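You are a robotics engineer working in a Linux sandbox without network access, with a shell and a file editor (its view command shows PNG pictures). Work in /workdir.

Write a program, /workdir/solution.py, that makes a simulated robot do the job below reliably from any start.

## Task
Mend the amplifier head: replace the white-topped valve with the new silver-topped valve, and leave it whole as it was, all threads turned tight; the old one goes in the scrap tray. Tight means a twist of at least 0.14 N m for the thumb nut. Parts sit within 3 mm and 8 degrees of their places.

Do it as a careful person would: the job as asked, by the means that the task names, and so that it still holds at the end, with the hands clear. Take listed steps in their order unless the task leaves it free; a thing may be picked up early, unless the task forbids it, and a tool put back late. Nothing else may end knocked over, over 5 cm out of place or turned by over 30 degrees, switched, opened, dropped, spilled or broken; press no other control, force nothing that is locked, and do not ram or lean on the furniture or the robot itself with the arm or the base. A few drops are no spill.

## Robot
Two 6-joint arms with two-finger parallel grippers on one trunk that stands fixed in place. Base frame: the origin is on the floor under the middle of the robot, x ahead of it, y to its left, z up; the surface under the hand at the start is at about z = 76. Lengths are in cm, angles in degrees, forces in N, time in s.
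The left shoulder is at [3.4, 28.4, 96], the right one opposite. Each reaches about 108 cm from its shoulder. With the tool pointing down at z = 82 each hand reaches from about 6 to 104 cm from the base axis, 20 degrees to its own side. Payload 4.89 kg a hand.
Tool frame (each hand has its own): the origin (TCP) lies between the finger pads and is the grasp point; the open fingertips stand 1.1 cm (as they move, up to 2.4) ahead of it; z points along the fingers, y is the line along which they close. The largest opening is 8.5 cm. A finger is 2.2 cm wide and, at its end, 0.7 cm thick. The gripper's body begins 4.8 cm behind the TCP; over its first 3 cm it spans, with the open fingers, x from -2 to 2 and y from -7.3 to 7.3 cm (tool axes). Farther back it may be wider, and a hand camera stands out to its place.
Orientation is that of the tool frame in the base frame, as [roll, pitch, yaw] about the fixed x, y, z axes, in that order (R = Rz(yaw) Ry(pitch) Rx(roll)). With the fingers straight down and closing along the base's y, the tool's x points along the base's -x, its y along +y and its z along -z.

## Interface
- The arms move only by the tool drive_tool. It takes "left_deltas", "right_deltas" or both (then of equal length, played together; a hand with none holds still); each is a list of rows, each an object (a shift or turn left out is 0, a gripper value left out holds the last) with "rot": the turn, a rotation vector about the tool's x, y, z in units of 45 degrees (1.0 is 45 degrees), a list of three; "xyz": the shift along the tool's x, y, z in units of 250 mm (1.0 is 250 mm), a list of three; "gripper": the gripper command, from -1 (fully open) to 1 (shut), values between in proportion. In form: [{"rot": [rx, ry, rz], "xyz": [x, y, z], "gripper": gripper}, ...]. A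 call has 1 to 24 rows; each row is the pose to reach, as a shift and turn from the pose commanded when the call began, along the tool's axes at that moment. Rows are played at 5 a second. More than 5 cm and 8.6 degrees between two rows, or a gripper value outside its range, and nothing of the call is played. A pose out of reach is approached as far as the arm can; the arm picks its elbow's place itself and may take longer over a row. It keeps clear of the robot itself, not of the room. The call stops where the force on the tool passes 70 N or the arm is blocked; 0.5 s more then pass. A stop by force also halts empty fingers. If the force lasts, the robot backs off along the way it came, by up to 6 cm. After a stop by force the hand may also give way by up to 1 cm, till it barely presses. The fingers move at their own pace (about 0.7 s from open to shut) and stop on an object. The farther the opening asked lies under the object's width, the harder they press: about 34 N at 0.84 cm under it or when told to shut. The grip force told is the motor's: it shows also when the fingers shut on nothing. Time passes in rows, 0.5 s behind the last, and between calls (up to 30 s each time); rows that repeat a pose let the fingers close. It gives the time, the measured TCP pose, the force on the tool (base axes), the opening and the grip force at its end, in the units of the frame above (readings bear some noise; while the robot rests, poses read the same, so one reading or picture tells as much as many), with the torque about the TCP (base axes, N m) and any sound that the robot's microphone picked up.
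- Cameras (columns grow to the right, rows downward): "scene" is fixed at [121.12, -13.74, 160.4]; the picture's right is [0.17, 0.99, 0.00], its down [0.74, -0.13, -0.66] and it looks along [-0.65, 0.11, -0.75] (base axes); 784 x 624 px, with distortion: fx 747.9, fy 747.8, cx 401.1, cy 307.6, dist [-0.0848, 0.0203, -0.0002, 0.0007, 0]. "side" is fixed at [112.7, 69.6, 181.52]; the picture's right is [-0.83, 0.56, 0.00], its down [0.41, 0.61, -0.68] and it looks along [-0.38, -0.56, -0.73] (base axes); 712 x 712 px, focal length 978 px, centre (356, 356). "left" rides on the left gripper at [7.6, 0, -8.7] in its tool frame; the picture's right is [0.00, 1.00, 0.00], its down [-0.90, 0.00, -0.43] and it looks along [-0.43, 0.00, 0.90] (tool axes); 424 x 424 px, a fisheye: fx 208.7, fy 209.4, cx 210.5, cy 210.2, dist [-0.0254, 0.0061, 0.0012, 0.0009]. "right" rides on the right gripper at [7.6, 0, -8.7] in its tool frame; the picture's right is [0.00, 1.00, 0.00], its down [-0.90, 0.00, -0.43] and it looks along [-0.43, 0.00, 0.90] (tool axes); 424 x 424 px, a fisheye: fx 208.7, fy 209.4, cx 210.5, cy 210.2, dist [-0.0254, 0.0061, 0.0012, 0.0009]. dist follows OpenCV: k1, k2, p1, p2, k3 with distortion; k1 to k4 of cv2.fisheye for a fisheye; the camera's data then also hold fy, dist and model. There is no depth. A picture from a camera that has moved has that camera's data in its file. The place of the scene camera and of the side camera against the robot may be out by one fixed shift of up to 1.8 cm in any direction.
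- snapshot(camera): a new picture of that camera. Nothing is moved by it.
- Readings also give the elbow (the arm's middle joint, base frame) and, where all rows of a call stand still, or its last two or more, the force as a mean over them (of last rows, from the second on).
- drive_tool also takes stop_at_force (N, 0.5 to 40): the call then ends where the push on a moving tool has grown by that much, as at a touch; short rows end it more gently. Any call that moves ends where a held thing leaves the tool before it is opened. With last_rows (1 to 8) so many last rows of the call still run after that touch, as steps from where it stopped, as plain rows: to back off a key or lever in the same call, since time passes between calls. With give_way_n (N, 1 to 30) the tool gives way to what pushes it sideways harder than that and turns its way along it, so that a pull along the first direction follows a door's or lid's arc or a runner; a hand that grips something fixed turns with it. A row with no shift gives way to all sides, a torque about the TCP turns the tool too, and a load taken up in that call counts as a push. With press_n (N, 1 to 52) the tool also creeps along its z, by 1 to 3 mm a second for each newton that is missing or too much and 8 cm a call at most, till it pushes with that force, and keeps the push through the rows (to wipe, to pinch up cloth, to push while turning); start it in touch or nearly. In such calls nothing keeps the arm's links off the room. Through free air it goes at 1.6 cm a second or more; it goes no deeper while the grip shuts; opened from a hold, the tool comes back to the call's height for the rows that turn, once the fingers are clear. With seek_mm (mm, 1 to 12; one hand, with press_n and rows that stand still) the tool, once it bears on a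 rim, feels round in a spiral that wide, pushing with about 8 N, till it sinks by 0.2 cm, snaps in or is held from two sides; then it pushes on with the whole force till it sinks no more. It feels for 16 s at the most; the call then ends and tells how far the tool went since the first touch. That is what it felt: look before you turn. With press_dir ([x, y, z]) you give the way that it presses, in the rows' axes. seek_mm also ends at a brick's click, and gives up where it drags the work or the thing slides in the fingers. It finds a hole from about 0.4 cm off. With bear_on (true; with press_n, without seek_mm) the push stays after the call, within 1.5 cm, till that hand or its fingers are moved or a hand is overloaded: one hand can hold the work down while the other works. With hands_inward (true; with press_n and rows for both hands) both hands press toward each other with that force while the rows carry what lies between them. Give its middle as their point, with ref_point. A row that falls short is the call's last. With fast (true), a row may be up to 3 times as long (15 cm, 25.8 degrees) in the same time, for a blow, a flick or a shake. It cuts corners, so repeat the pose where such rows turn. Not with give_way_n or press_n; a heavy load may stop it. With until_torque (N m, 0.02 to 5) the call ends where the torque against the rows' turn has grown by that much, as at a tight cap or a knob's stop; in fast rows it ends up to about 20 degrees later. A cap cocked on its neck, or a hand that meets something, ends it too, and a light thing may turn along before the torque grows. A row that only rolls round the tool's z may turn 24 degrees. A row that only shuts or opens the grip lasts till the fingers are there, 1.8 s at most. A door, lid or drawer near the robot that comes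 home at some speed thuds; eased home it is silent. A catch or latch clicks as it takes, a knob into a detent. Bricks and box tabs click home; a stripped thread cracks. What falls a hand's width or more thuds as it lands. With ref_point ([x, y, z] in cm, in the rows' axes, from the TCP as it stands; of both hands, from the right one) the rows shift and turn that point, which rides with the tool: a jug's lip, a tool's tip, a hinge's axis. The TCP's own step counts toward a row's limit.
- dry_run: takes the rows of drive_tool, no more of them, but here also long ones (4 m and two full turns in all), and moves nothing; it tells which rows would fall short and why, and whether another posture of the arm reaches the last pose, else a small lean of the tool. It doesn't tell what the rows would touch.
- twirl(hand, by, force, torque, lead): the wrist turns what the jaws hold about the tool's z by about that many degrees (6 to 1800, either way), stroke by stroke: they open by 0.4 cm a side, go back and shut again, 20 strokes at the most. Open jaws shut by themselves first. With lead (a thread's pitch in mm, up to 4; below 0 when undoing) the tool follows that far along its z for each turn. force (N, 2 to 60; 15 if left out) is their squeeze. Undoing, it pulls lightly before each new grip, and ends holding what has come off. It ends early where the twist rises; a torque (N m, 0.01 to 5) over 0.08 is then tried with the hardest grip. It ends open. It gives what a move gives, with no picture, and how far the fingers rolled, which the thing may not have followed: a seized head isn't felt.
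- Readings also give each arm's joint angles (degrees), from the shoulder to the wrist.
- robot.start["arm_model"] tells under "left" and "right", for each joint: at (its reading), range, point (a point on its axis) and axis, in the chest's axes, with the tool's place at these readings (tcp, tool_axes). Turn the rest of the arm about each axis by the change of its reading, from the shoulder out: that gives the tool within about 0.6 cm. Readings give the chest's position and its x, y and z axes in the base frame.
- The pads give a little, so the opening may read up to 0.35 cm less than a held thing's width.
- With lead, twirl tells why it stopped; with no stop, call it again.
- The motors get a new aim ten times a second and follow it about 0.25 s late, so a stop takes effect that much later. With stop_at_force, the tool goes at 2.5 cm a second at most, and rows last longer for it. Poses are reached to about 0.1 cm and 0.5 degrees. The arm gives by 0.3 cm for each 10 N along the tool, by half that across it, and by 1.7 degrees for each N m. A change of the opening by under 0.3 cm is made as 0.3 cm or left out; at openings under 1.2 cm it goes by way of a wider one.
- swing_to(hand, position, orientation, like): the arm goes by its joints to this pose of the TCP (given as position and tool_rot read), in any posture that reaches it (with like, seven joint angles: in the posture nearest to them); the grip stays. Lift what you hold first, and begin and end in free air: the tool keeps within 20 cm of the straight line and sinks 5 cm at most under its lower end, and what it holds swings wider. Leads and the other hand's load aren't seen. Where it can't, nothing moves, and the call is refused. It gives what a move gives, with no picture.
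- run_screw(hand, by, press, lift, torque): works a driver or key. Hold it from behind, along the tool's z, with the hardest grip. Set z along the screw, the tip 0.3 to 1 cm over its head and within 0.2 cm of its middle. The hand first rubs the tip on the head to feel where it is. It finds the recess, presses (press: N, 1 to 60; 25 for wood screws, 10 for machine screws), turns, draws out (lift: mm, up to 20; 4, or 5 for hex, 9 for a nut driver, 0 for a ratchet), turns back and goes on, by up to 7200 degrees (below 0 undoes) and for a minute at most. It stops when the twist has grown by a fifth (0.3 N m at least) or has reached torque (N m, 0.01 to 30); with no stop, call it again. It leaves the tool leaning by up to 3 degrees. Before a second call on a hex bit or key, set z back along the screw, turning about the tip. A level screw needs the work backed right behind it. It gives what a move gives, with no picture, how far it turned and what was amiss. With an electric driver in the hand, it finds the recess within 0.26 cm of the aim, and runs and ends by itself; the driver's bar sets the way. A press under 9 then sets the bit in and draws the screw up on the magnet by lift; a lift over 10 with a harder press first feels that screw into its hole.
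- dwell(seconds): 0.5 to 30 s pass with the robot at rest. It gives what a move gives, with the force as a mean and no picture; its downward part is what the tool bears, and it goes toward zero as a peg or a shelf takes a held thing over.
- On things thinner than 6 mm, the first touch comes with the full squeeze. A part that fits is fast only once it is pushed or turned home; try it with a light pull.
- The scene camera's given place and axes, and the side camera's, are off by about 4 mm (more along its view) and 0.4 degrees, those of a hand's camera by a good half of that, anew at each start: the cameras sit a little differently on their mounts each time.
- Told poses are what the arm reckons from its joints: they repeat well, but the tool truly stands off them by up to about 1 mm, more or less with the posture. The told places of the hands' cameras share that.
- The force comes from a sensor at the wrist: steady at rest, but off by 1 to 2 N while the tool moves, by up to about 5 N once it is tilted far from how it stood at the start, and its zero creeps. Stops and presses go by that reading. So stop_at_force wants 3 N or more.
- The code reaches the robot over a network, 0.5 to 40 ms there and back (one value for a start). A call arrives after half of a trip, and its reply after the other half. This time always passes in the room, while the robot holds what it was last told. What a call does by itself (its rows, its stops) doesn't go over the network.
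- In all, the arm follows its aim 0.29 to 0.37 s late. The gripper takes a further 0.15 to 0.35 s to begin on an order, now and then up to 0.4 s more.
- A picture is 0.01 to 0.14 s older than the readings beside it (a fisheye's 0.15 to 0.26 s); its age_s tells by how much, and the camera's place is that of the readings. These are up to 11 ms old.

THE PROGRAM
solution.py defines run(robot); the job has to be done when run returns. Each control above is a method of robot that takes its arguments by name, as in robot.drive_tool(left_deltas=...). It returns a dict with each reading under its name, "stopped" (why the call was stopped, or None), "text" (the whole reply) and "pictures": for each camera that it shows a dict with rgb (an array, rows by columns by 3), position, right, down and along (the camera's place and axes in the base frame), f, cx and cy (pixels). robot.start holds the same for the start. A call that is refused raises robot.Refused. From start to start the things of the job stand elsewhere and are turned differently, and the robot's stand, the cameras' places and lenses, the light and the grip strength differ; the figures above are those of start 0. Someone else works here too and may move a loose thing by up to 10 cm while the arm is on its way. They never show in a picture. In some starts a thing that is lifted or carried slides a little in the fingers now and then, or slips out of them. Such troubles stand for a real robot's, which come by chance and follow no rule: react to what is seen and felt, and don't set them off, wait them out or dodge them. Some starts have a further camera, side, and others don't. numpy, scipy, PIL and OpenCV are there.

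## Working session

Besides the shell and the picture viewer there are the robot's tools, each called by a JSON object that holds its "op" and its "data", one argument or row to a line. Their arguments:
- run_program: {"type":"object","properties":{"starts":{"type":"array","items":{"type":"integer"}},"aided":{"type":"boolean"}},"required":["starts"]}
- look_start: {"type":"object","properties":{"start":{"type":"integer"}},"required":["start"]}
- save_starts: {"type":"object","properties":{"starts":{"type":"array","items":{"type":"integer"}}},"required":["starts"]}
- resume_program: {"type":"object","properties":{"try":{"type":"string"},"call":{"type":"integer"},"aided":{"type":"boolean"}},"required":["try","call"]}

Start 0 reads:
time_s: 0.0
left_position: [52.54, 19.52, 110.14]
left_tool_rot: [-179.9, -0.1, 180.0]
left_contact_force: [0.0, 0.0, 0.0]
left_moment: [0.0, 0.0, 0.0]
left_width: 8.53
left_grasp_force: 0.1
left_joint angles: [10.7, 1.3, 0.0, 94.8, 96.0, 89.9, 10.7]
left_elbow: [6.79, 41.11, 138.51]
right_position: [61.88, -30.87, 110.46]
right_tool_rot: [180.0, -0.1, 179.9]
right_contact_force: [0.0, 0.0, 0.0]
right_moment: [0.0, 0.0, 0.0]
right_width: 8.53
right_grasp_force: 0.2
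right_joint angles: [-2.3, 8.6, 0.0, 86.3, 94.8, 90.0, -2.3]
right_elbow: [12.4, -41.58, 138.01]
chest position: [0.0, -0.01, 96.0]
chest axes: [[1.0, -0.0002, 0.0], [0.0002, 1.0, 0.0], [0.0, 0.0, 1.0]]
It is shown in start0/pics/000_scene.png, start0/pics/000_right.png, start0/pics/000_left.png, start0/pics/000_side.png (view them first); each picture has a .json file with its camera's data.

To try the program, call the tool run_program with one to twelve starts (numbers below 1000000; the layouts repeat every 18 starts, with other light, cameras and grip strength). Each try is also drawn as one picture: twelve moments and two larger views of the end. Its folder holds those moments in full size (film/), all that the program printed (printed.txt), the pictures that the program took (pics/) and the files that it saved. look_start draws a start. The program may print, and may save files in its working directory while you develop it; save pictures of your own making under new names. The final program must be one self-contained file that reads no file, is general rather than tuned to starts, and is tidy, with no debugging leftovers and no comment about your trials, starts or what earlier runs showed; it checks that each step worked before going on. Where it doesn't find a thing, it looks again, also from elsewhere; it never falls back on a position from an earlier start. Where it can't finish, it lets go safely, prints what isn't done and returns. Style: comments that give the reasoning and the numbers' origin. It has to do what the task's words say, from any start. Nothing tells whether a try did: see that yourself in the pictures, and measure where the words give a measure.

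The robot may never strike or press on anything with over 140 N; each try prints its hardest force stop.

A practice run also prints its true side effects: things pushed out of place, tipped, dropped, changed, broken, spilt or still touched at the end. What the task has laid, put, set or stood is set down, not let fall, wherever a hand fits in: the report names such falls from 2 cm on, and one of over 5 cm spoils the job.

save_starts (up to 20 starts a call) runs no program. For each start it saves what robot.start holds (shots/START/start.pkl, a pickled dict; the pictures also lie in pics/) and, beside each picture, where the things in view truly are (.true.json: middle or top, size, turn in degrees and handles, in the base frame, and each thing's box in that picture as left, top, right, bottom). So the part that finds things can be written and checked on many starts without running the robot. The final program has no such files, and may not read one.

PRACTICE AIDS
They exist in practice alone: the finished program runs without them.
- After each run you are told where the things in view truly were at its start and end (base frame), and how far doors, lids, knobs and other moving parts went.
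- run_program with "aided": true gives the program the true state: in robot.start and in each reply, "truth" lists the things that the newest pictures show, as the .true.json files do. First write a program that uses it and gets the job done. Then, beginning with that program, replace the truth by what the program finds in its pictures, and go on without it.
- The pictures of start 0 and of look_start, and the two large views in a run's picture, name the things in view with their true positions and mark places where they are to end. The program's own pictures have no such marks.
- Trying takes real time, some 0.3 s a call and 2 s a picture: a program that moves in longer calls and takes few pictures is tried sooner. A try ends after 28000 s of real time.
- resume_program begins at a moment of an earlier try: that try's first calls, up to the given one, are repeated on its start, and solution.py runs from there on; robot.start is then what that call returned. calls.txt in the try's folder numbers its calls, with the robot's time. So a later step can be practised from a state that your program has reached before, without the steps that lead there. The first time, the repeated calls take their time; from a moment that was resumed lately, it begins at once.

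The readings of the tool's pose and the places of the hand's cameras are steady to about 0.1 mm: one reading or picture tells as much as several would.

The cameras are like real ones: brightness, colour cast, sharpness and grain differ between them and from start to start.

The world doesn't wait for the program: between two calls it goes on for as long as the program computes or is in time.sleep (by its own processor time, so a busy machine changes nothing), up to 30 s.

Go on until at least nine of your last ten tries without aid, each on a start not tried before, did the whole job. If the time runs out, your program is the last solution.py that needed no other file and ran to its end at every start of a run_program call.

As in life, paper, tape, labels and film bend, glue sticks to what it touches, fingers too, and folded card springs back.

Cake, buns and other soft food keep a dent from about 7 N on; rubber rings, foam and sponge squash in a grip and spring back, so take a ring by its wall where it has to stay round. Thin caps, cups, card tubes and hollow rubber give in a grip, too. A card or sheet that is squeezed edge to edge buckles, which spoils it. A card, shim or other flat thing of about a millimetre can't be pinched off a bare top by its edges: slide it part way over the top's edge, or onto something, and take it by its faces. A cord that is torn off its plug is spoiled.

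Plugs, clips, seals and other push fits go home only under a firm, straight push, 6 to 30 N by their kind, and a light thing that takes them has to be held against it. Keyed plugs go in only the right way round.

```bash
cd /workdir; ls -laR . | head -50; cat start0/pics/*.json; nproc; python3 --version
```

```text
.:
total 16
drwxr-xr-x  4 agent agent 4096 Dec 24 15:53 .
drwxr-xr-x 22 root  root  4096 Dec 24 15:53 ..
drwxr-xr-x  2 agent agent 4096 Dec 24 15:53 pics
drwxr-xr-x  3 agent agent 4096 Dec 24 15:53 start0

./pics:
total 8
drwxr-xr-x 2 agent agent 4096 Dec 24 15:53 .
drwxr-xr-x 4 agent agent 4096 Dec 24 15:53 ..

./start0:
total 12
drwxr-xr-x 3 agent agent 4096 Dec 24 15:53 .
drwxr-xr-x 4 agent agent 4096 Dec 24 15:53 ..
drwxr-xr-x 2 agent agent 4096 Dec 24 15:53 pics

./start0/pics:
total 2012
drwxr-xr-x 2 agent agent   4096 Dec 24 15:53 .
drwxr-xr-x 3 agent agent   4096 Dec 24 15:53 ..
-rw-r--r-- 1 agent agent    270 Jan  1  1970 000_left.json
-rw-r--r-- 1 agent agent 253374 Jan  1  1970 000_left.png
-rw-r--r-- 1 agent agent    272 Jan  1  1970 000_right.json
-rw-r--r-- 1 agent agent 291392 Jan  1  1970 000_right.png
-rw-r--r-- 1 agent agent    275 Jan  1  1970 000_scene.json
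-rw-r--r-- 1 agent agent 656480 Jan  1  1970 000_scene.png
-rw-r--r-- 1 agent agent    195 Jan  1  1970 000_side.json
-rw-r--r-- 1 agent agent 824577 Jan  1  1970 000_side.png
{"position": [45.09, 19.56, 118.93], "right": [0.0004, 1.0, -0.0012], "down": [0.9033, 0.0001, 0.4289], "along": [0.4289, -0.0012, -0.9033], "f": 208.7, "cx": 210.5, "cy": 210.2, "fy": 209.4, "dist": [-0.0254, 0.0061, 0.0012, 0.0009], "model": "fisheye", "age_s": 0.225}{"position": [54.24, -30.88, 119.12], "right": [0.0007, 1.0, -0.0003], "down": [0.9034, -0.0005, 0.4289], "along": [0.4289, -0.0006, -0.9034], "f": 208.7, "cx": 210.5, "cy": 210.2, "fy": 209.4, "dist": [-0.0254, 0.0061, 0.0012, 0.0009], "model": "fisheye", "age_s": 0.234}{"position": [121.12, -13.74, 160.4], "right": [0.1671, 0.9859, 0.0], "down": [0.7391, -0.1252, -0.6618], "along": [-0.6525, 0.1106, -0.7497], "f": 747.9, "cx": 401.1, "cy": 307.6, "fy": 747.8, "dist": [-0.0848, 0.0203, -0.0002, 0.0007, 0], "model": "radial", "age_s": 0.018}{"position": [112.7, 69.6, 181.52], "right": [-0.8276, 0.5613, 0.0], "down": [0.4106, 0.6054, -0.6818], "along": [-0.3827, -0.5642, -0.7316], "f": 978.1, "cx": 356.0, "cy": 356.0, "age_s": 0.049}2
Python 3.13.15
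```

View /workdir/start0/pics/000_scene.png

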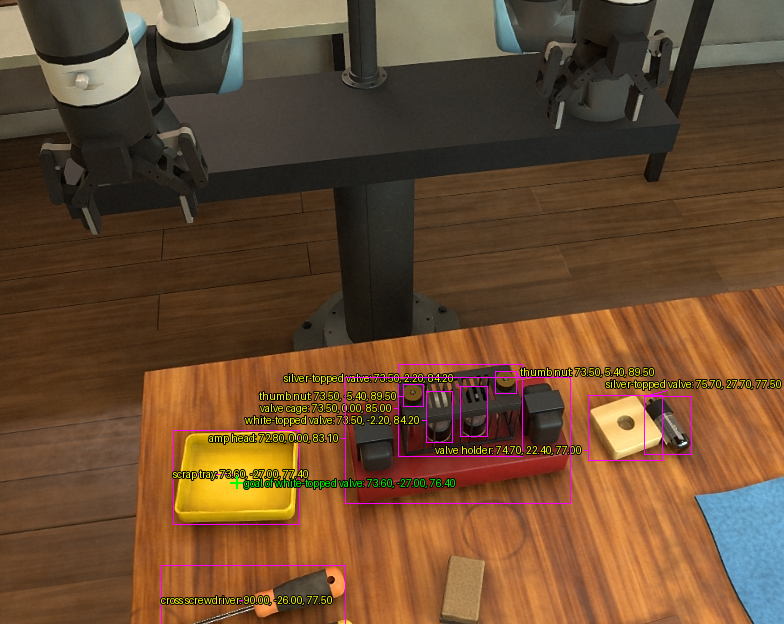

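View /workdir/start0/pics/000_right.png

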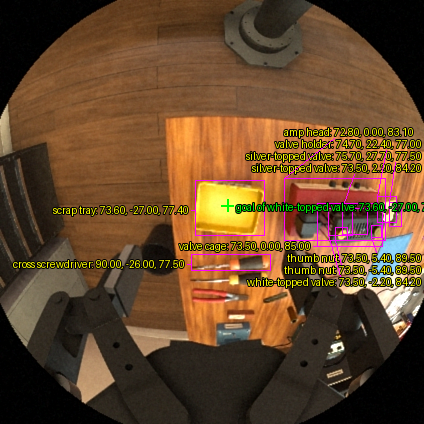

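View /workdir/start0/pics/000_left.png

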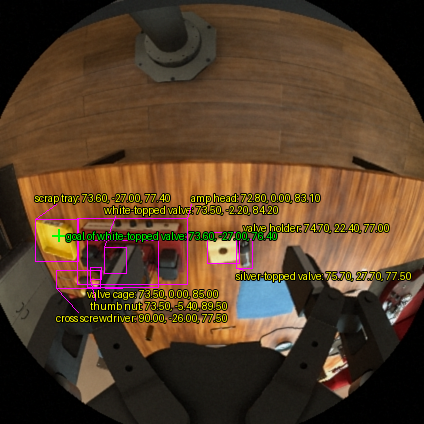

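View /workdir/start0/pics/000_side.png

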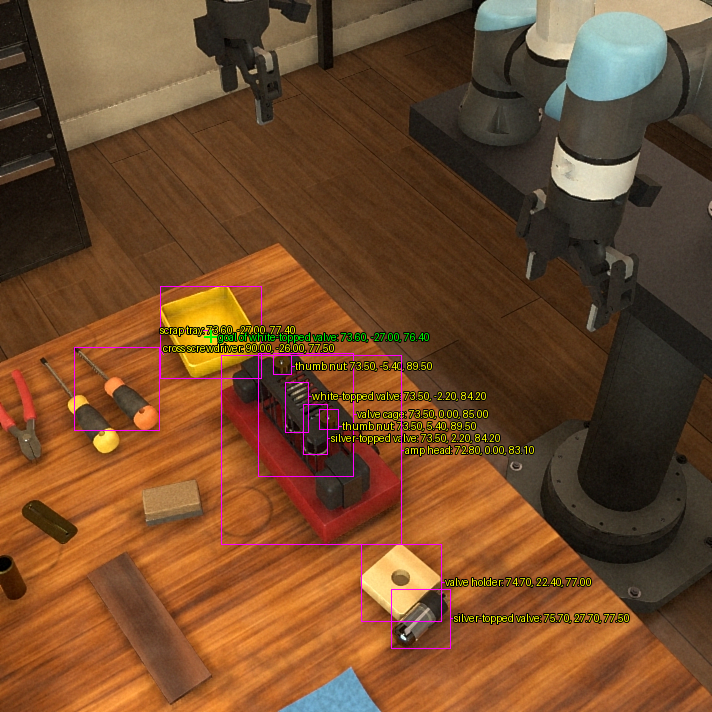

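{"op": "save_starts", "data": {
  "starts": [0,1,2,3,4,5,6,7,8,9,10,11,12,13,14,15,16,17]
}}

```text
shots/0: start.pkl, pics/000_scene.true.json, pics/000_right.true.json, pics/000_left.true.json, pics/000_side.true.json
shots/1: start.pkl, pics/000_scene.true.json, pics/000_right.true.json, pics/000_left.true.json, pics/000_side.true.json
shots/2: start.pkl, pics/000_scene.true.json, pics/000_right.true.json, pics/000_left.true.json, pics/000_side.true.json
shots/3: start.pkl, pics/000_scene.true.json, pics/000_right.true.json, pics/000_left.true.json, pics/000_side.true.json
shots/4: start.pkl, pics/000_scene.true.json, pics/000_right.true.json, pics/000_left.true.json, pics/000_side.true.json
shots/5: start.pkl, pics/000_scene.true.json, pics/000_right.true.json, pics/000_left.true.json, pics/000_side.true.json
shots/6: start.pkl, pics/000_scene.true.json, pics/000_right.true.json, pics/000_left.true.json, pics/000_side.true.json
shots/7: start.pkl, pics/000_scene.true.json, pics/000_right.true.json, pics/000_left.true.json, pics/000_side.true.json
shots/8: start.pkl, pics/000_scene.true.json, pics/000_right.true.json, pics/000_left.true.json, pics/000_side.true.json
shots/9: start.pkl, pics/000_scene.true.json, pics/000_right.true.json, pics/000_left.true.json, pics/000_side.true.json
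shots/10: start.pkl, pics/000_scene.true.json, pics/000_right.true.json, pics/000_left.true.json, pics/000_side.true.json
shots/11: start.pkl, pics/000_scene.true.json, pics/000_right.true.json, pics/000_left.true.json, pics/000_side.true.json
shots/12: start.pkl, pics/000_scene.true.json, pics/000_right.true.json, pics/000_left.true.json, pics/000_side.true.json
shots/13: start.pkl, pics/000_scene.true.json, pics/000_right.true.json, pics/000_left.true.json, pics/000_side.true.json
shots/14: start.pkl, pics/000_scene.true.json, pics/000_right.true.json, pics/000_left.true.json, pics/000_side.true.json
shots/15: start.pkl, pics/000_scene.true.json, pics/000_right.true.json, pics/000_left.true.json, pics/000_side.true.json
shots/16: start.pkl, pics/000_scene.true.json, pics/000_right.true.json, pics/000_left.true.json, pics/000_side.true.json
shots/17: start.pkl, pics/000_scene.true.json, pics/000_right.true.json, pics/000_left.true.json, pics/000_side.true.json
```

```bash
cd /workdir; ls shots/0 shots/0/pics shots/1/pics; cat shots/0/pics/000_scene.true.json; echo; python3 -c "
import pickle, numpy as np
d=pickle.load(open('shots/0/start.pkl','rb'))
def show(d,ind=0):
    for k,v in d.items():
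        if isinstance(v,dict):
            print(' '*ind,k); show(v,ind+2)
        elif isinstance(v,np.ndarray) and v.size>20: print(' '*ind,k,v.shape,v.dtype)
        else: print(' '*ind,k,repr(v))
show(d)
"
```

```text
shots/0:
pics
start.pkl

shots/0/pics:
000_left.json
000_left.png
000_left.true.json
000_right.json
000_right.png
000_right.true.json
000_scene.json
000_scene.png
000_scene.true.json
000_side.json
000_side.png
000_side.true.json

shots/1/pics:
000_left.json
000_left.png
000_left.true.json
000_right.json
000_right.png
000_right.true.json
000_scene.json
000_scene.png
000_scene.true.json
000_side.json
000_side.png
000_side.true.json
{"time_s": 0.0, "things": [{"name": "valve cage", "centre": [73.5, 0.0, 85.0], "size": [13.4, 5.6, 8.0], "yaw": -90.0, "tilt": 0, "foot_top_z": [81.0, 89.0], "box": [398, 364, 522, 456]}, {"name": "silver-topped valve", "centre": [73.5, 2.2, 84.2], "size": [3.2, 3.2, 8.0], "yaw": -90.0, "tilt": 0, "foot_top_z": [80.2, 88.2], "box": [460, 386, 487, 436]}, {"name": "silver-topped valve", "centre": [75.7, 27.7, 77.5], "size": [3.2, 3.2, 8.0], "yaw": -65.0, "tilt": 92, "foot_top_z": [75.5, 79.5], "box": [644, 396, 691, 454]}, {"name": "thumb nut", "centre": [73.5, 5.4, 89.5], "size": [2.2, 2.2, 1.1], "yaw": -90.0, "tilt": 0, "foot_top_z": [89.0, 90.1], "box": [495, 371, 516, 393]}, {"name": "thumb nut", "centre": [73.5, -5.4, 89.5], "size": [2.2, 2.2, 1.1], "yaw": -90.0, "tilt": 0, "foot_top_z": [89.0, 90.1], "box": [403, 384, 423, 406]}, {"name": "white-topped valve", "centre": [73.5, -2.2, 84.2], "size": [3.2, 3.2, 8.0], "yaw": -90.0, "tilt": 0, "foot_top_z": [80.2, 88.2], "box": [426, 391, 452, 442]}, {"name": "scrap", "top": [73.6, -27.0, 76.4], "size": [13.4, 10.4], "yaw": -98.0}, {"name": "scrap tray", "centre": [73.6, -27.0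, 77.4], "size": [14.0, 11.0, 2.8], "yaw": -98.0, "tilt": 0, "foot_top_z": [76.0, 78.8], "box": [173, 430, 299, 524]}, {"name": "valve holder", "centre": [74.7, 22.4, 77.0], "size": [7.0, 7.0, 2.0], "yaw": -80.0, "tilt": 0, "foot_top_z": [76.0, 78.0], "box": [588, 395, 662, 460]}, {"name": "amp head", "centre": [72.8, 0.0, 83.1], "size": [26.0, 12.9, 14.2], "yaw": -90.0, "tilt": 0, "foot_top_z": [76.0, 90.2], "box": [345, 377, 570, 503]}, {"name": "cross screwdriver", "centre": [90.0, -26.0, 77.5], "size": [20.4, 3.4, 3.1], "yaw": -82.0, "tilt": 0, "foot_top_z": [76.0, 79.1], "handles": [[89.2, -20.4, 77.5]], "box": [161, 565, 345, 640]}]}
 stopped None
 text 'time_s: 0.0\nleft_position: [52.54, 19.52, 110.14]\nleft_tool_rot: [-179.9, -0.1, 180.0]\nleft_contact_force: [0.0, 0.0, 0.0]\nleft_moment: [0.0, 0.0, 0.0]\nleft_width: 8.53\nleft_grasp_force: 0.1\nleft_joint angles: [10.7, 1.3, 0.0, 94.8, 96.0, 89.9, 10.7]\nleft_elbow: [6.79, 41.11, 138.51]\nright_position: [61.88, -30.87, 110.46]\nright_tool_rot: [180.0, -0.1, 179.9]\nright_contact_force: [0.0, 0.0, 0.0]\nright_moment: [0.0, 0.0, 0.0]\nright_width: 8.53\nright_grasp_force: 0.2\nright_joint angles: [-2.3, 8.6, 0.0, 86.3, 94.8, 90.0, -2.3]\nright_elbow: [12.4, -41.58, 138.01]\nchest position: [0.0, -0.01, 96.0]\nchest axes: [[1.0, -0.0002, 0.0], [0.0002, 1.0, 0.0], [0.0, 0.0, 1.0]]'
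 time_s 0.0
 left_position [52.54, 19.52, 110.14]
 left_tool_rot [-179.9, -0.1, 180.0]
 left_contact_force [0.0, 0.0, 0.0]
 left_moment [0.0, 0.0, 0.0]
 left_width 8.53
 left_grasp_force 0.1
 left_joint angles [10.7, 1.3, 0.0, 94.8, 96.0, 89.9, 10.7]
 left_elbow [6.79, 41.11, 138.51]
 right_position [61.88, -30.87, 110.46]
 right_tool_rot [180.0, -0.1, 179.9]
 right_contact_force [0.0, 0.0, 0.0]
 right_moment [0.0, 0.0, 0.0]
 right_width 8.53
 right_grasp_force 0.2
 right_joint angles [-2.3, 8.6, 0.0, 86.3, 94.8, 90.0, -2.3]
 right_elbow [12.4, -41.58, 138.01]
 chest position [0.0, -0.01, 96.0]
 chest axes [[1.0, -0.0002, 0.0], [0.0002, 1.0, 0.0], [0.0, 0.0, 1.0]]
 pictures
   scene
     position array([121.12, -13.74, 160.4 ])
     right array([0.1671, 0.9859, 0.    ])
     down array([ 0.7391, -0.1252, -0.6618])
     along array([-0.6525,  0.1106, -0.7497])
     f 747.9
     cx 401.1
     cy 307.6
     fy 747.8
     dist array([-0.0848,  0.0203, -0.0002,  0.0007,  0.    ])
     model 'radial'
     age_s 0.018
     rgb (624, 784, 3) uint8
   right
     position array([ 54.24, -30.88, 119.12])
     right array([ 7.e-04,  1.e+00, -3.e-04])
     down array([ 9.034e-01, -5.000e-04,  4.289e-01])
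     along array([ 4.289e-01, -6.000e-04, -9.034e-01])
     f 208.7
     cx 210.5
     cy 210.2
     fy 209.4
     dist array([-0.0254,  0.0061,  0.0012,  0.0009])
     model 'fisheye'
     age_s 0.234
     rgb (424, 424, 3) uint8
   left
     position array([ 45.09,  19.56, 118.93])
     right array([ 4.0e-04,  1.0e+00, -1.2e-03])
     down array([9.033e-01, 1.000e-04, 4.289e-01])
     along array([ 0.4289, -0.0012, -0.9033])
     f 208.7
     cx 210.5
     cy 210.2
     fy 209.4
     dist array([-0.0254,  0.0061,  0.0012,  0.0009])
     model 'fisheye'
     age_s 0.225
     rgb (424, 424, 3) uint8
   side
     position array([112.7 ,  69.6 , 181.52])
     right array([-0.8276,  0.5613,  0.    ])
     down array([ 0.4106,  0.6054, -0.6818])
     along array([-0.3827, -0.5642, -0.7316])
     f 978.1
     cx 356.0
     cy 356.0
     age_s 0.049
     rgb (712, 712, 3) uint8
 arm_model
   left
     at [10.69, 1.27, 0.0, 94.8, 96.01, 89.92, 10.7]
     range [[-170.0, 170.0], [-95.0, 112.0], [0.0, 0.0], [2.0, 164.0], [-66.0, 273.0], [-170.0, 170.0], [-175.0, 175.0]]
     point [[6.0, 42.0, 0.0], [3.44, 28.44, 0.0], [3.44, 28.44, 0.0], [6.79, 41.14, 42.49], [45.1, 33.91, 38.35], [42.74, 21.43, 38.35], [52.56, 19.56, 28.34]]
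     axis [[0.0, 0.0, -1.0], [0.1855, 0.9827, 0.0], [0.0, 0.0, 0.0], [0.1855, 0.9827, 0.0], [-0.1855, -0.9827, 0.0], [0.9827, -0.1855, -0.0009], [0.0012, 0.0011, 1.0]]
     slides [False, False, False, False, False, False, False]
     tcp [52.54, 19.55, 14.13]
     tool_axes [[-1.0, -0.0002, 0.0012], [-0.0002, 1.0, -0.0011], [-0.0012, -0.0011, -1.0]]
   right
     at [-2.31, 8.61, 0.0, 86.26, 94.81, 89.99, -2.27]
     range [[-170.0, 170.0], [-95.0, 112.0], [0.0, 0.0], [2.0, 164.0], [-66.0, 273.0], [-170.0, 170.0], [-175.0, 175.0]]
     point [[6.0, -42.0, 0.0], [6.56, -28.21, 0.0], [6.56, -28.21, 0.0], [12.39, -41.56, 42.02], [51.41, -43.13, 38.69], [51.93, -30.44, 38.69], [61.91, -30.84, 28.68]]
     axis [[0.0, 0.0, 1.0], [0.0403, 0.9992, 0.0], [0.0, 0.0, 0.0], [0.0403, 0.9992, 0.0], [-0.0403, -0.9992, 0.0], [-0.9992, 0.0403, 0.0012], [-0.0011, 0.0002, -1.0]]
     slides [False, False, False, False, False, False, False]
     tcp [61.89, -30.84, 14.47]
     tool_axes [[-1.0, 0.0007, 0.0011], [0.0007, 1.0, 0.0002], [-0.0011, 0.0002, -1.0]]
```

```bash
cd /workdir; mkdir -p dev; cat > dev/ls.py <<'E'
import json,glob,pickle,sys
for s in map(int,sys.argv[1:]):
    d=pickle.load(open(f'shots/{s}/start.pkl','rb'))
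    print('==',s,list(d['pictures']),d['left_position'],d['left_tool_rot'],d['right_position'],d['right_tool_rot'],d['chest position'], d['pictures']['scene']['position'], d['pictures']['scene']['rgb'].shape, d['pictures']['left']['rgb'].shape, d['pictures']['left'].get('model'),d['pictures']['left']['f'])
    seen={}
    for f in glob.glob(f'shots/{s}/pics/*.true.json'):
        for t in json.load(open(f))['things']:
            k=(t['name'],tuple(t.get('centre',t.get('top'))))
            seen[k]=t
    for k in sorted(seen):
        t=seen[k]
        print('   ',t['name'],k[1],t['size'],t['yaw'],t.get('tilt'),t.get('foot_top_z'))
E
python3 dev/ls.py $(seq 0 17)
```

```text
== 0 ['scene', 'right', 'left', 'side'] [52.54, 19.52, 110.14] [-179.9, -0.1, 180.0] [61.88, -30.87, 110.46] [180.0, -0.1, 179.9] [0.0, -0.01, 96.0] [121.12 -13.74 160.4 ] (624, 784, 3) (424, 424, 3) fisheye 208.7
    amp head (72.8, 0.0, 83.1) [26.0, 12.9, 14.2] -90.0 0 [76.0, 90.2]
    cross screwdriver (90.0, -26.0, 77.5) [20.4, 3.4, 3.1] -82.0 0 [76.0, 79.1]
    scrap (73.6, -27.0, 76.4) [13.4, 10.4] -98.0 None None
    scrap tray (73.6, -27.0, 77.4) [14.0, 11.0, 2.8] -98.0 0 [76.0, 78.8]
    silver-topped valve (73.5, 2.2, 84.2) [3.2, 3.2, 8.0] -90.0 0 [80.2, 88.2]
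    silver-topped valve (75.7, 27.7, 77.5) [3.2, 3.2, 8.0] -65.0 92 [75.5, 79.5]
    thumb nut (73.5, -5.4, 89.5) [2.2, 2.2, 1.1] -90.0 0 [89.0, 90.1]
    thumb nut (73.5, 5.4, 89.5) [2.2, 2.2, 1.1] -90.0 0 [89.0, 90.1]
    valve cage (73.5, 0.0, 85.0) [13.4, 5.6, 8.0] -90.0 0 [81.0, 89.0]
    valve holder (74.7, 22.4, 77.0) [7.0, 7.0, 2.0] -80.0 0 [76.0, 78.0]
    white-topped valve (73.5, -2.2, 84.2) [3.2, 3.2, 8.0] -90.0 0 [80.2, 88.2]
== 1 ['scene', 'right', 'left', 'side'] [53.85, 32.4, 115.99] [-180.0, 0.0, -180.0] [51.52, -22.14, 110.39] [179.9, 0.1, -180.0] [0.02, -0.0, 96.01] [138.94 -16.17 147.85] (624, 784, 3) (424, 424, 3) fisheye 208.7
    scrap (83.7, -19.8, 76.4) [13.4, 10.4] -55.0 None None
    silver-topped valve (70.3, 24.6, 77.6) [3.2, 3.2, 8.0] -163.0 92 [75.2, 79.9]
    silver-topped valve (83.5, 7.2, 84.2) [3.2, 3.2, 8.0] -90.0 0 [80.2, 88.2]
    thumb nut (83.5, -0.4, 89.5) [2.2, 2.2, 1.1] -90.0 0 [89.0, 90.1]
    thumb nut (83.5, 10.4, 89.5) [2.2, 2.2, 1.1] -90.0 0 [89.0, 90.1]
    valve cage (83.5, 5.0, 85.0) [13.4, 5.6, 8.0] -90.0 0 [81.0, 89.0]
    white-topped valve (83.5, 2.8, 84.2) [3.2, 3.2, 8.0] -90.0 0 [80.2, 88.2]
== 2 ['scene', 'right', 'left', 'side'] [55.67, 24.66, 109.68] [180.0, 0.0, 180.0] [64.4, -35.44, 109.58] [-179.8, 0.1, 180.0] [-0.02, -0.01, 96.01] [ 15.79 -71.91 117.13] (624, 784, 3) (424, 424, 3) fisheye 208.7
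    cross screwdriver (95.0, -31.0, 77.5) [20.4, 3.4, 3.1] -82.0 0 [76.0, 79.1]
    scrap (79.1, -32.6, 76.4) [13.4, 10.4] -128.0 None None
    scrap tray (79.1, -32.6, 77.4) [14.0, 11.0, 2.8] -128.0 0 [76.0, 78.8]
    silver-topped valve (73.7, 17.5, 77.5) [3.2, 3.2, 8.0] -52.0 93 [75.4, 79.6]
    silver-topped valve (78.5, -2.8, 84.2) [3.2, 3.2, 8.0] -90.0 0 [80.2, 88.2]
    thumb nut (78.5, -10.4, 89.5) [2.2, 2.2, 1.1] -90.0 0 [89.0, 90.1]
    thumb nut (78.5, 0.4, 89.5) [2.2, 2.2, 1.1] -90.0 0 [89.0, 90.1]
    valve cage (78.5, -5.0, 85.0) [13.4, 5.6, 8.0] -90.0 0 [81.0, 89.0]
    valve holder (67.4, 20.8, 77.0) [7.0, 7.0, 2.0] -76.0 0 [76.0, 78.0]
    white-topped valve (78.5, -7.2, 84.2) [3.2, 3.2, 8.0] -90.0 0 [80.2, 88.2]
== 3 ['scene', 'right', 'left', 'side'] [53.45, 16.85, 109.46] [-180.0, 0.0, 180.0] [62.96, -34.14, 109.81] [-180.0, 0.1, 180.0] [-0.01, 0.01, 96.0] [102.68  53.76 149.77] (624, 784, 3) (424, 424, 3) fisheye 208.7
    amp head (67.8, -5.0, 83.1) [26.0, 12.9, 14.2] -90.0 0 [76.0, 90.2]
    cross screwdriver (85.0, -31.0, 77.5) [20.4, 3.4, 3.1] -82.0 0 [76.0, 79.1]
    flat screwdriver (90.5, -31.0, 77.5) [21.4, 3.4, 3.1] -86.0 0 [76.0, 79.1]
    scrap (71.0, -32.5, 76.4) [13.4, 10.4] -73.0 None None
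    scrap tray (71.0, -32.5, 77.4) [14.0, 11.0, 2.8] -73.0 0 [76.0, 78.8]
    silver-topped valve (68.5, -2.8, 84.2) [3.2, 3.2, 8.0] -90.0 0 [80.2, 88.2]
    silver-topped valve (69.5, 27.1, 77.6) [3.2, 3.2, 8.0] 137.0 92 [75.7, 79.4]
    thumb nut (68.5, -10.4, 89.5) [2.2, 2.2, 1.1] -90.0 0 [89.0, 90.1]
    thumb nut (68.5, 0.4, 89.5) [2.2, 2.2, 1.1] -90.0 0 [89.0, 90.1]
    valve cage (68.5, -5.0, 85.0) [13.4, 5.6, 8.0] -90.0 0 [81.0, 89.0]
    valve holder (69.0, 18.5, 77.0) [7.0, 7.0, 2.0] -90.0 0 [76.0, 78.0]
    white-topped valve (68.5, -7.2, 84.2) [3.2, 3.2, 8.0] -90.0 0 [80.2, 88.2]
== 4 ['scene', 'right', 'left', 'side'] [56.02, 29.47, 115.24] [180.0, 0.1, 180.0] [53.32, -17.25, 116.53] [-180.0, -0.1, 180.0] [0.02, 0.0, 96.01] [119.81 -37.85 184.4 ] (624, 784, 3) (424, 424, 3) fisheye 208.7
    amp head (52.8, 0.0, 83.1) [26.0, 12.9, 14.2] -90.0 0 [76.0, 90.2]Traceback (most recent call last):
  File "/workdir/dev/ls.py", line 12, in <module>
    print('   ',t['name'],k[1],t['size'],t['yaw'],t.get('tilt'),t.get('foot_top_z'))
                               ~^^^^^^^^
KeyError: 'size'
```

```bash
cd /workdir; sed -i "s/t\['size'\],t\['yaw'\]/t.get('size'),t.get('yaw')/" dev/ls.py; python3 dev/ls.py $(seq 4 17) | grep -v screwdriver
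```

```text
== 4 ['scene', 'right', 'left', 'side'] [56.02, 29.47, 115.24] [180.0, 0.1, 180.0] [53.32, -17.25, 116.53] [-180.0, -0.1, 180.0] [0.02, 0.0, 96.01] [119.81 -37.85 184.4 ] (624, 784, 3) (424, 424, 3) fisheye 208.7
    amp head (52.8, 0.0, 83.1) [26.0, 12.9, 14.2] -90.0 0 [76.0, 90.2]
    buffing cloth (75.3, 37.8, 76.3) None None None None
    scrap (48.2, -28.1, 76.4) [13.4, 10.4] -63.0 None None
    scrap tray (48.2, -28.1, 77.4) [14.0, 11.0, 2.8] -63.0 0 [76.0, 78.8]
    silver-topped valve (53.5, 2.2, 84.2) [3.2, 3.2, 8.0] -90.0 0 [80.2, 88.2]
    silver-topped valve (58.0, 30.4, 77.6) [3.2, 3.2, 8.0] -127.0 92 [75.7, 79.4]
    thumb nut (53.5, -5.4, 89.5) [2.2, 2.2, 1.1] -90.0 0 [89.0, 90.1]
    thumb nut (53.5, 5.4, 89.5) [2.2, 2.2, 1.1] -90.0 0 [89.0, 90.1]
    valve cage (53.5, 0.0, 85.0) [13.4, 5.6, 8.0] -90.0 0 [81.0, 89.0]
    valve holder (54.0, 23.5, 77.0) [7.0, 7.0, 2.0] -90.0 0 [76.0, 78.0]
    white-topped valve (53.5, -2.2, 84.2) [3.2, 3.2, 8.0] -90.0 0 [80.2, 88.2]
== 5 ['scene', 'right', 'left', 'side'] [55.26, 26.34, 112.35] [180.0, 0.0, 180.0] [53.57, -16.33, 115.38] [-179.9, 0.0, -180.0] [0.0, 0.0, 96.0] [118.91  40.39 148.27] (624, 784, 3) (424, 424, 3) fisheye 208.7
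    amp head (72.8, 0.0, 83.1) [26.0, 12.9, 14.2] -90.0 0 [76.0, 90.2]
    scrap (66.3, -24.6, 76.4) [13.4, 10.4] -115.0 None None
    scrap tray (66.3, -24.6, 77.4) [14.0, 11.0, 2.8] -115.0 0 [76.0, 78.8]
    silver-topped valve (73.5, 2.2, 84.2) [3.2, 3.2, 8.0] -90.0 0 [80.2, 88.2]
    silver-topped valve (74.0, 32.5, 77.5) [3.2, 3.2, 8.0] -36.0 92 [75.5, 79.6]
    thumb nut (73.5, -5.4, 89.5) [2.2, 2.2, 1.1] -90.0 0 [89.0, 90.1]
    thumb nut (73.5, 5.4, 89.5) [2.2, 2.2, 1.1] -90.0 0 [89.0, 90.1]
    valve cage (73.5, 0.0, 85.0) [13.4, 5.6, 8.0] -90.0 0 [81.0, 89.0]
    valve holder (74.0, 23.5, 77.0) [7.0, 7.0, 2.0] -90.0 0 [76.0, 78.0]
    white-topped valve (73.5, -2.2, 84.2) [3.2, 3.2, 8.0] -90.0 0 [80.2, 88.2]
== 6 ['scene', 'right', 'left', 'side'] [56.85, 21.55, 110.49] [180.0, 0.0, 180.0] [58.68, -22.72, 113.18] [-180.0, 0.0, -180.0] [-0.02, -0.0, 95.99] [121.68  -5.56 146.06] (624, 784, 3) (424, 424, 3) fisheye 208.7
    amp head (62.8, 0.0, 83.1) [26.0, 12.9, 14.2] -90.0 0 [76.0, 90.2]
    scrap (55.8, -26.4, 76.4) [13.4, 10.4] -74.0 None None
    scrap tray (55.8, -26.4, 77.4) [14.0, 11.0, 2.8] -74.0 0 [76.0, 78.8]
    silver-topped valve (63.5, 2.2, 84.2) [3.2, 3.2, 8.0] -90.0 0 [80.2, 88.2]
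    silver-topped valve (70.0, 29.0, 77.6) [3.2, 3.2, 8.0] -145.0 92 [75.7, 79.4]
    thumb nut (63.5, -5.4, 89.5) [2.2, 2.2, 1.1] -90.0 0 [89.0, 90.1]
    thumb nut (63.5, 5.4, 89.5) [2.2, 2.2, 1.1] -90.0 0 [89.0, 90.1]
    valve cage (63.5, 0.0, 85.0) [13.4, 5.6, 8.0] -90.0 0 [81.0, 89.0]
    valve holder (64.0, 23.5, 77.0) [7.0, 7.0, 2.0] -90.0 0 [76.0, 78.0]
    white-topped valve (63.5, -2.2, 84.2) [3.2, 3.2, 8.0] -90.0 0 [80.2, 88.2]
== 7 ['scene', 'right', 'left', 'side'] [52.3, 20.26, 115.96] [179.9, 0.0, -179.9] [52.69, -19.13, 118.91] [180.0, 0.0, -180.0] [0.0, 0.0, 96.01] [125.31 -33.31 140.69] (624, 784, 3) (424, 424, 3) fisheye 208.7
    amp head (62.8, 0.0, 83.1) [26.0, 12.9, 14.2] -90.0 0 [76.0, 90.2]
    scrap (69.6, -28.9, 76.4) [13.4, 10.4] -87.0 None None
    silver-topped valve (53.4, 23.0, 77.5) [3.2, 3.2, 8.0] 172.0 92 [75.5, 79.6]
    silver-topped valve (63.5, 2.2, 84.2) [3.2, 3.2, 8.0] -90.0 0 [80.2, 88.2]
    thumb nut (63.5, -5.4, 89.5) [2.2, 2.2, 1.1] -90.0 0 [89.0, 90.1]
    thumb nut (63.5, 5.4, 89.5) [2.2, 2.2, 1.1] -90.0 0 [89.0, 90.1]
    valve cage (63.5, 0.0, 85.0) [13.4, 5.6, 8.0] -90.0 0 [81.0, 89.0]
    valve holder (59.8, 26.5, 77.0) [7.0, 7.0, 2.0] -95.0 0 [76.0, 78.0]
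    white-topped valve (63.5, -2.2, 84.2) [3.2, 3.2, 8.0] -90.0 0 [80.2, 88.2]
== 8 ['scene', 'right', 'left', 'side'] [52.06, 20.74, 115.92] [-180.0, 0.1, 180.0] [51.62, -21.92, 114.72] [-180.0, 0.0, -180.0] [0.0, 0.02, 95.98] [122.93  12.84 157.22] (624, 784, 3) (424, 424, 3) fisheye 208.7
    scrap (77.0, -31.3, 76.4) [13.4, 10.4] -71.0 None None
    silver-topped valve (70.6, 14.4, 77.6) [3.2, 3.2, 8.0] 157.0 92 [75.3, 79.8]
    silver-topped valve (78.5, -2.8, 84.2) [3.2, 3.2, 8.0] -90.0 0 [80.2, 88.2]
    thumb nut (78.5, -10.4, 89.5) [2.2, 2.2, 1.1] -90.0 0 [89.0, 90.1]
    thumb nut (78.5, 0.4, 89.5) [2.2, 2.2, 1.1] -90.0 0 [89.0, 90.1]
    valve cage (78.5, -5.0, 85.0) [13.4, 5.6, 8.0] -90.0 0 [81.0, 89.0]
    white-topped valve (78.5, -7.2, 84.2) [3.2, 3.2, 8.0] -90.0 0 [80.2, 88.2]
== 9 ['scene', 'right', 'left', 'side'] [57.14, 26.75, 112.63] [180.0, 0.0, -180.0] [52.39, -19.87, 116.26] [180.0, 0.0, -180.0] [0.02, 0.01, 95.98] [146.9   17.58 187.98] (624, 784, 3) (424, 424, 3) fisheye 208.7
    scrap (82.9, -27.8, 76.4) [13.4, 10.4] -88.0 None None
    silver-topped valve (78.5, -2.8, 84.2) [3.2, 3.2, 8.0] -90.0 0 [80.2, 88.2]
    silver-topped valve (84.1, 20.7, 77.6) [3.2, 3.2, 8.0] -179.0 92 [75.7, 79.4]
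    thumb nut (78.5, -10.4, 89.5) [2.2, 2.2, 1.1] -90.0 0 [89.0, 90.1]
    thumb nut (78.5, 0.4, 89.5) [2.2, 2.2, 1.1] -90.0 0 [89.0, 90.1]
    valve cage (78.5, -5.0, 85.0) [13.4, 5.6, 8.0] -90.0 0 [81.0, 89.0]
    valve holder (76.7, 15.4, 77.0) [7.0, 7.0, 2.0] -110.0 0 [76.0, 78.0]
    white-topped valve (78.5, -7.2, 84.2) [3.2, 3.2, 8.0] -90.0 0 [80.2, 88.2]
== 10 ['scene', 'right', 'left', 'side'] [48.57, 27.92, 113.46] [180.0, 0.1, -180.0] [53.37, -17.25, 108.85] [-180.0, 0.0, 180.0] [0.01, -0.01, 96.0] [181.02   6.4  121.41] (624, 784, 3) (424, 424, 3) fisheye 208.7
    amp head (77.8, 5.0, 83.1) [26.0, 12.9, 14.2] -90.0 0 [76.0, 90.2]
    scrap (75.5, -22.1, 76.4) [13.4, 10.4] -87.0 None None
    scrap tray (75.5, -22.1, 77.4) [14.0, 11.0, 2.8] -87.0 0 [76.0, 78.8]
    silver-topped valve (78.5, 7.2, 84.2) [3.2, 3.2, 8.0] -90.0 0 [80.2, 88.2]
    silver-topped valve (80.9, 25.4, 77.5) [3.2, 3.2, 8.0] -171.0 92 [75.5, 79.6]
    thumb nut (78.5, -0.4, 89.5) [2.2, 2.2, 1.1] -90.0 0 [89.0, 90.1]
    thumb nut (78.5, 10.4, 89.5) [2.2, 2.2, 1.1] -90.0 0 [89.0, 90.1]
    valve cage (78.5, 5.0, 85.0) [13.4, 5.6, 8.0] -90.0 0 [81.0, 89.0]
    white-topped valve (78.5, 2.8, 84.2) [3.2, 3.2, 8.0] -90.0 0 [80.2, 88.2]
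== 11 ['scene', 'right', 'left', 'side'] [51.84, 21.3, 112.58] [-180.0, 0.0, 180.0] [57.44, -26.06, 109.33] [-180.0, 0.1, 180.0] [0.0, -0.01, 95.99] [140.29  -9.45 152.77] (624, 784, 3) (424, 424, 3) fisheye 208.7
    amp head (82.8, -5.0, 83.1) [26.0, 12.9, 14.2] -90.0 0 [76.0, 90.2]
    scrap (88.7, -31.6, 76.4) [13.4, 10.4] -81.0 None None
    silver-topped valve (75.3, 17.6, 77.5) [3.2, 3.2, 8.0] -165.0 92 [75.5, 79.6]
    silver-topped valve (83.5, -2.8, 84.2) [3.2, 3.2, 8.0] -90.0 0 [80.2, 88.2]
    thumb nut (83.5, -10.4, 89.5) [2.2, 2.2, 1.1] -90.0 0 [89.0, 90.1]
    thumb nut (83.5, 0.4, 89.5) [2.2, 2.2, 1.1] -90.0 0 [89.0, 90.1]
    valve cage (83.5, -5.0, 85.0) [13.4, 5.6, 8.0] -90.0 0 [81.0, 89.0]
    white-topped valve (83.5, -7.2, 84.2) [3.2, 3.2, 8.0] -90.0 0 [80.2, 88.2]
== 12 ['scene', 'right', 'left', 'side'] [54.52, 36.35, 118.32] [-180.0, 0.0, 179.9] [59.54, -13.72, 110.96] [180.0, 0.0, -180.0] [-0.0, 0.0, 96.02] [ 19.01 -63.71 127.24] (624, 784, 3) (424, 424, 3) fisheye 208.7
    amp head (67.8, 10.0, 83.1) [26.0, 12.9, 14.2] -90.0 0 [76.0, 90.2]
    scrap (62.7, -17.8, 76.4) [13.4, 10.4] -62.0 None None
    scrap tray (62.7, -17.8, 77.4) [14.0, 11.0, 2.8] -62.0 0 [76.0, 78.8]
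    silver-topped valve (68.5, 12.2, 84.2) [3.2, 3.2, 8.0] -90.0 0 [80.2, 88.2]
    silver-topped valve (70.5, 42.0, 77.6) [3.2, 3.2, 8.0] 136.0 92 [75.2, 79.9]
    thumb nut (68.5, 4.6, 89.5) [2.2, 2.2, 1.1] -90.0 0 [89.0, 90.1]
    thumb nut (68.5, 15.4, 89.5) [2.2, 2.2, 1.1] -90.0 0 [89.0, 90.1]
    valve cage (68.5, 10.0, 85.0) [13.4, 5.6, 8.0] -90.0 0 [81.0, 89.0]
    valve holder (69.0, 33.5, 77.0) [7.0, 7.0, 2.0] -90.0 0 [76.0, 78.0]
    white-topped valve (68.5, 7.8, 84.2) [3.2, 3.2, 8.0] -90.0 0 [80.2, 88.2]
== 13 ['scene', 'right', 'left', 'side'] [62.54, 35.62, 112.27] [-179.9, 0.1, -180.0] [53.22, -17.5, 111.44] [179.9, 0.1, 179.9] [0.03, 0.01, 96.02] [118.53  -2.87 157.93] (624, 784, 3) (424, 424, 3) fisheye 208.7
    amp head (67.8, 5.0, 83.1) [26.0, 12.9, 14.2] -90.0 0 [76.0, 90.2]
    scrap (64.7, -19.4, 76.4) [13.4, 10.4] -60.0 None None
    scrap tray (64.7, -19.4, 77.4) [14.0, 11.0, 2.8] -60.0 0 [76.0, 78.8]
    silver-topped valve (64.1, 37.6, 77.6) [3.2, 3.2, 8.0] 127.0 92 [75.6, 79.5]
    silver-topped valve (68.5, 7.2, 84.2) [3.2, 3.2, 8.0] -90.0 0 [80.2, 88.2]
    thumb nut (68.5, -0.4, 89.5) [2.2, 2.2, 1.1] -90.0 0 [89.0, 90.1]
    thumb nut (68.5, 10.4, 89.5) [2.2, 2.2, 1.1] -90.0 0 [89.0, 90.1]
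    valve cage (68.5, 5.0, 85.0) [13.4, 5.6, 8.0] -90.0 0 [81.0, 89.0]
    valve holder (68.5, 28.4, 77.0) [7.0, 7.0, 2.0] -85.0 0 [76.0, 78.0]
    white-topped valve (68.5, 2.8, 84.2) [3.2, 3.2, 8.0] -90.0 0 [80.2, 88.2]
== 14 ['scene', 'right', 'left', 'side'] [54.81, 26.61, 112.27] [-180.0, 0.0, -180.0] [52.97, -18.33, 111.78] [179.9, 0.1, 179.9] [0.01, 0.0, 96.01] [136.45  27.62 147.25] (624, 784, 3) (424, 424, 3) fisheye 208.7
    scrap (79.6, -27.9, 76.4) [13.4, 10.4] -80.0 None None
    silver-topped valve (83.5, 2.2, 84.2) [3.2, 3.2, 8.0] -90.0 0 [80.2, 88.2]
    silver-topped valve (85.0, 30.1, 77.6) [3.2, 3.2, 8.0] 66.0 92 [75.2, 79.9]
    thumb nut (83.5, -5.4, 89.5) [2.2, 2.2, 1.1] -90.0 0 [89.0, 90.1]
    thumb nut (83.5, 5.4, 89.5) [2.2, 2.2, 1.1] -90.0 0 [89.0, 90.1]
    valve cage (83.5, 0.0, 85.0) [13.4, 5.6, 8.0] -90.0 0 [81.0, 89.0]
    white-topped valve (83.5, -2.2, 84.2) [3.2, 3.2, 8.0] -90.0 0 [80.2, 88.2]
== 15 ['scene', 'right', 'left', 'side'] [57.11, 21.91, 109.95] [-180.0, 0.0, 180.0] [56.28, -27.09, 115.08] [180.0, 0.0, 180.0] [-0.01, 0.0, 95.99] [117.82 -11.23 161.03] (624, 784, 3) (424, 424, 3) fisheye 208.7
    amp head (72.8, -5.0, 83.1) [26.0, 12.9, 14.2] -90.0 0 [76.0, 90.2]
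    scrap (73.4, -30.2, 76.4) [13.4, 10.4] -91.0 None None
    scrap tray (73.4, -30.2, 77.4) [14.0, 11.0, 2.8] -91.0 0 [76.0, 78.8]
    silver-topped valve (68.9, 18.4, 77.5) [3.2, 3.2, 8.0] 158.0 92 [75.5, 79.6]
    silver-topped valve (73.5, -2.8, 84.2) [3.2, 3.2, 8.0] -90.0 0 [80.2, 88.2]
    thumb nut (73.5, -10.4, 89.5) [2.2, 2.2, 1.1] -90.0 0 [89.0, 90.1]
    thumb nut (73.5, 0.4, 89.5) [2.2, 2.2, 1.1] -90.0 0 [89.0, 90.1]
    valve cage (73.5, -5.0, 85.0) [13.4, 5.6, 8.0] -90.0 0 [81.0, 89.0]
    valve holder (74.7, 21.6, 77.0) [7.0, 7.0, 2.0] -83.0 0 [76.0, 78.0]
    white-topped valve (73.5, -7.2, 84.2) [3.2, 3.2, 8.0] -90.0 0 [80.2, 88.2]
== 16 ['scene', 'right', 'left', 'side'] [53.87, 15.42, 108.98] [180.0, 0.0, 180.0] [54.36, -29.67, 109.19] [-180.0, 0.0, 180.0] [0.01, 0.01, 96.0] [125.33   0.87 145.23] (624, 784, 3) (424, 424, 3) fisheye 208.7
    amp head (72.8, -5.0, 83.1) [26.0, 12.9, 14.2] -90.0 0 [76.0, 90.2]
    scrap (66.1, -31.6, 76.4) [13.4, 10.4] -120.0 None None
    scrap tray (66.1, -31.6, 77.4) [14.0, 11.0, 2.8] -120.0 0 [76.0, 78.8]
    silver-topped valve (63.8, 13.2, 77.5) [3.2, 3.2, 8.0] -135.0 92 [75.5, 79.6]
    silver-topped valve (73.5, -2.8, 84.2) [3.2, 3.2, 8.0] -90.0 0 [80.2, 88.2]
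    thumb nut (73.5, -10.4, 89.5) [2.2, 2.2, 1.1] -90.0 0 [89.0, 90.1]
    thumb nut (73.5, 0.4, 89.5) [2.2, 2.2, 1.1] -90.0 0 [89.0, 90.1]
    valve cage (73.5, -5.0, 85.0) [13.4, 5.6, 8.0] -90.0 0 [81.0, 89.0]
    valve holder (74.0, 18.5, 77.0) [7.0, 7.0, 2.0] -90.0 0 [76.0, 78.0]
    white-topped valve (73.5, -7.2, 84.2) [3.2, 3.2, 8.0] -90.0 0 [80.2, 88.2]
== 17 ['scene', 'right', 'left', 'side'] [51.41, 22.38, 108.73] [-180.0, 0.0, 180.0] [50.47, -24.39, 111.32] [179.9, 0.0, 179.9] [-0.0, 0.01, 96.0] [112.65 -32.53 159.38] (624, 784, 3) (424, 424, 3) fisheye 208.7
    amp head (62.8, -5.0, 83.1) [26.0, 12.9, 14.2] -90.0 0 [76.0, 90.2]
    scrap (66.3, -33.7, 76.4) [13.4, 10.4] -77.0 None None
    scrap tray (66.3, -33.7, 77.4) [14.0, 11.0, 2.8] -77.0 0 [76.0, 78.8]
    silver-topped valve (63.2, 25.4, 77.6) [3.2, 3.2, 8.0] -51.0 92 [75.7, 79.4]
    silver-topped valve (63.5, -2.8, 84.2) [3.2, 3.2, 8.0] -90.0 0 [80.2, 88.2]
    thumb nut (63.5, -10.4, 89.5) [2.2, 2.2, 1.1] -90.0 0 [89.0, 90.1]
    thumb nut (63.5, 0.4, 89.5) [2.2, 2.2, 1.1] -90.0 0 [89.0, 90.1]
    valve cage (63.5, -5.0, 85.0) [13.4, 5.6, 8.0] -90.0 0 [81.0, 89.0]
    valve holder (64.0, 18.5, 77.0) [7.0, 7.0, 2.0] -90.0 0 [76.0, 78.0]
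    white-topped valve (63.5, -7.2, 84.2) [3.2, 3.2, 8.0] -90.0 0 [80.2, 88.2]
```

```bash
cd /workdir; cat > dev/mont.py <<'E'
import sys,cv2,numpy as np
# mont.py out cols scale files...
out=sys.argv[1]; cols=int(sys.argv[2]); sc=float(sys.argv[3]); fs=sys.argv[4:]
ims=[]
for f in fs:
    im=cv2.imread(f); im=cv2.resize(im,None,fx=sc,fy=sc,interpolation=cv2.INTER_AREA if sc<1 else cv2.INTER_CUBIC)
    cv2.putText(im,f[-32:],(3,12),cv2.FONT_HERSHEY_SIMPLEX,0.4,(0,255,0),1); ims.append(im)
h=max(i.shape[0] for i in ims); w=max(i.shape[1] for i in ims)
rows=(len(ims)+cols-1)//cols
M=np.zeros((rows*h,cols*w,3),np.uint8)
for k,i in enumerate(ims):
    M[k//cols*h:k//cols*h+i.shape[0],k%cols*w:k%cols*w+i.shape[1]]=i
cv2.imwrite(out,M)
E
python3 dev/mont.py dev/m1.png 3 0.7 shots/{0,1,2,3,4,5,6,7,8}/pics/000_scene.png; python3 dev/mont.py dev/m2.png 3 0.7 shots/{9,10,11,12,13,14,15,16,17}/pics/000_scene.png
```

```text
(no output)
```

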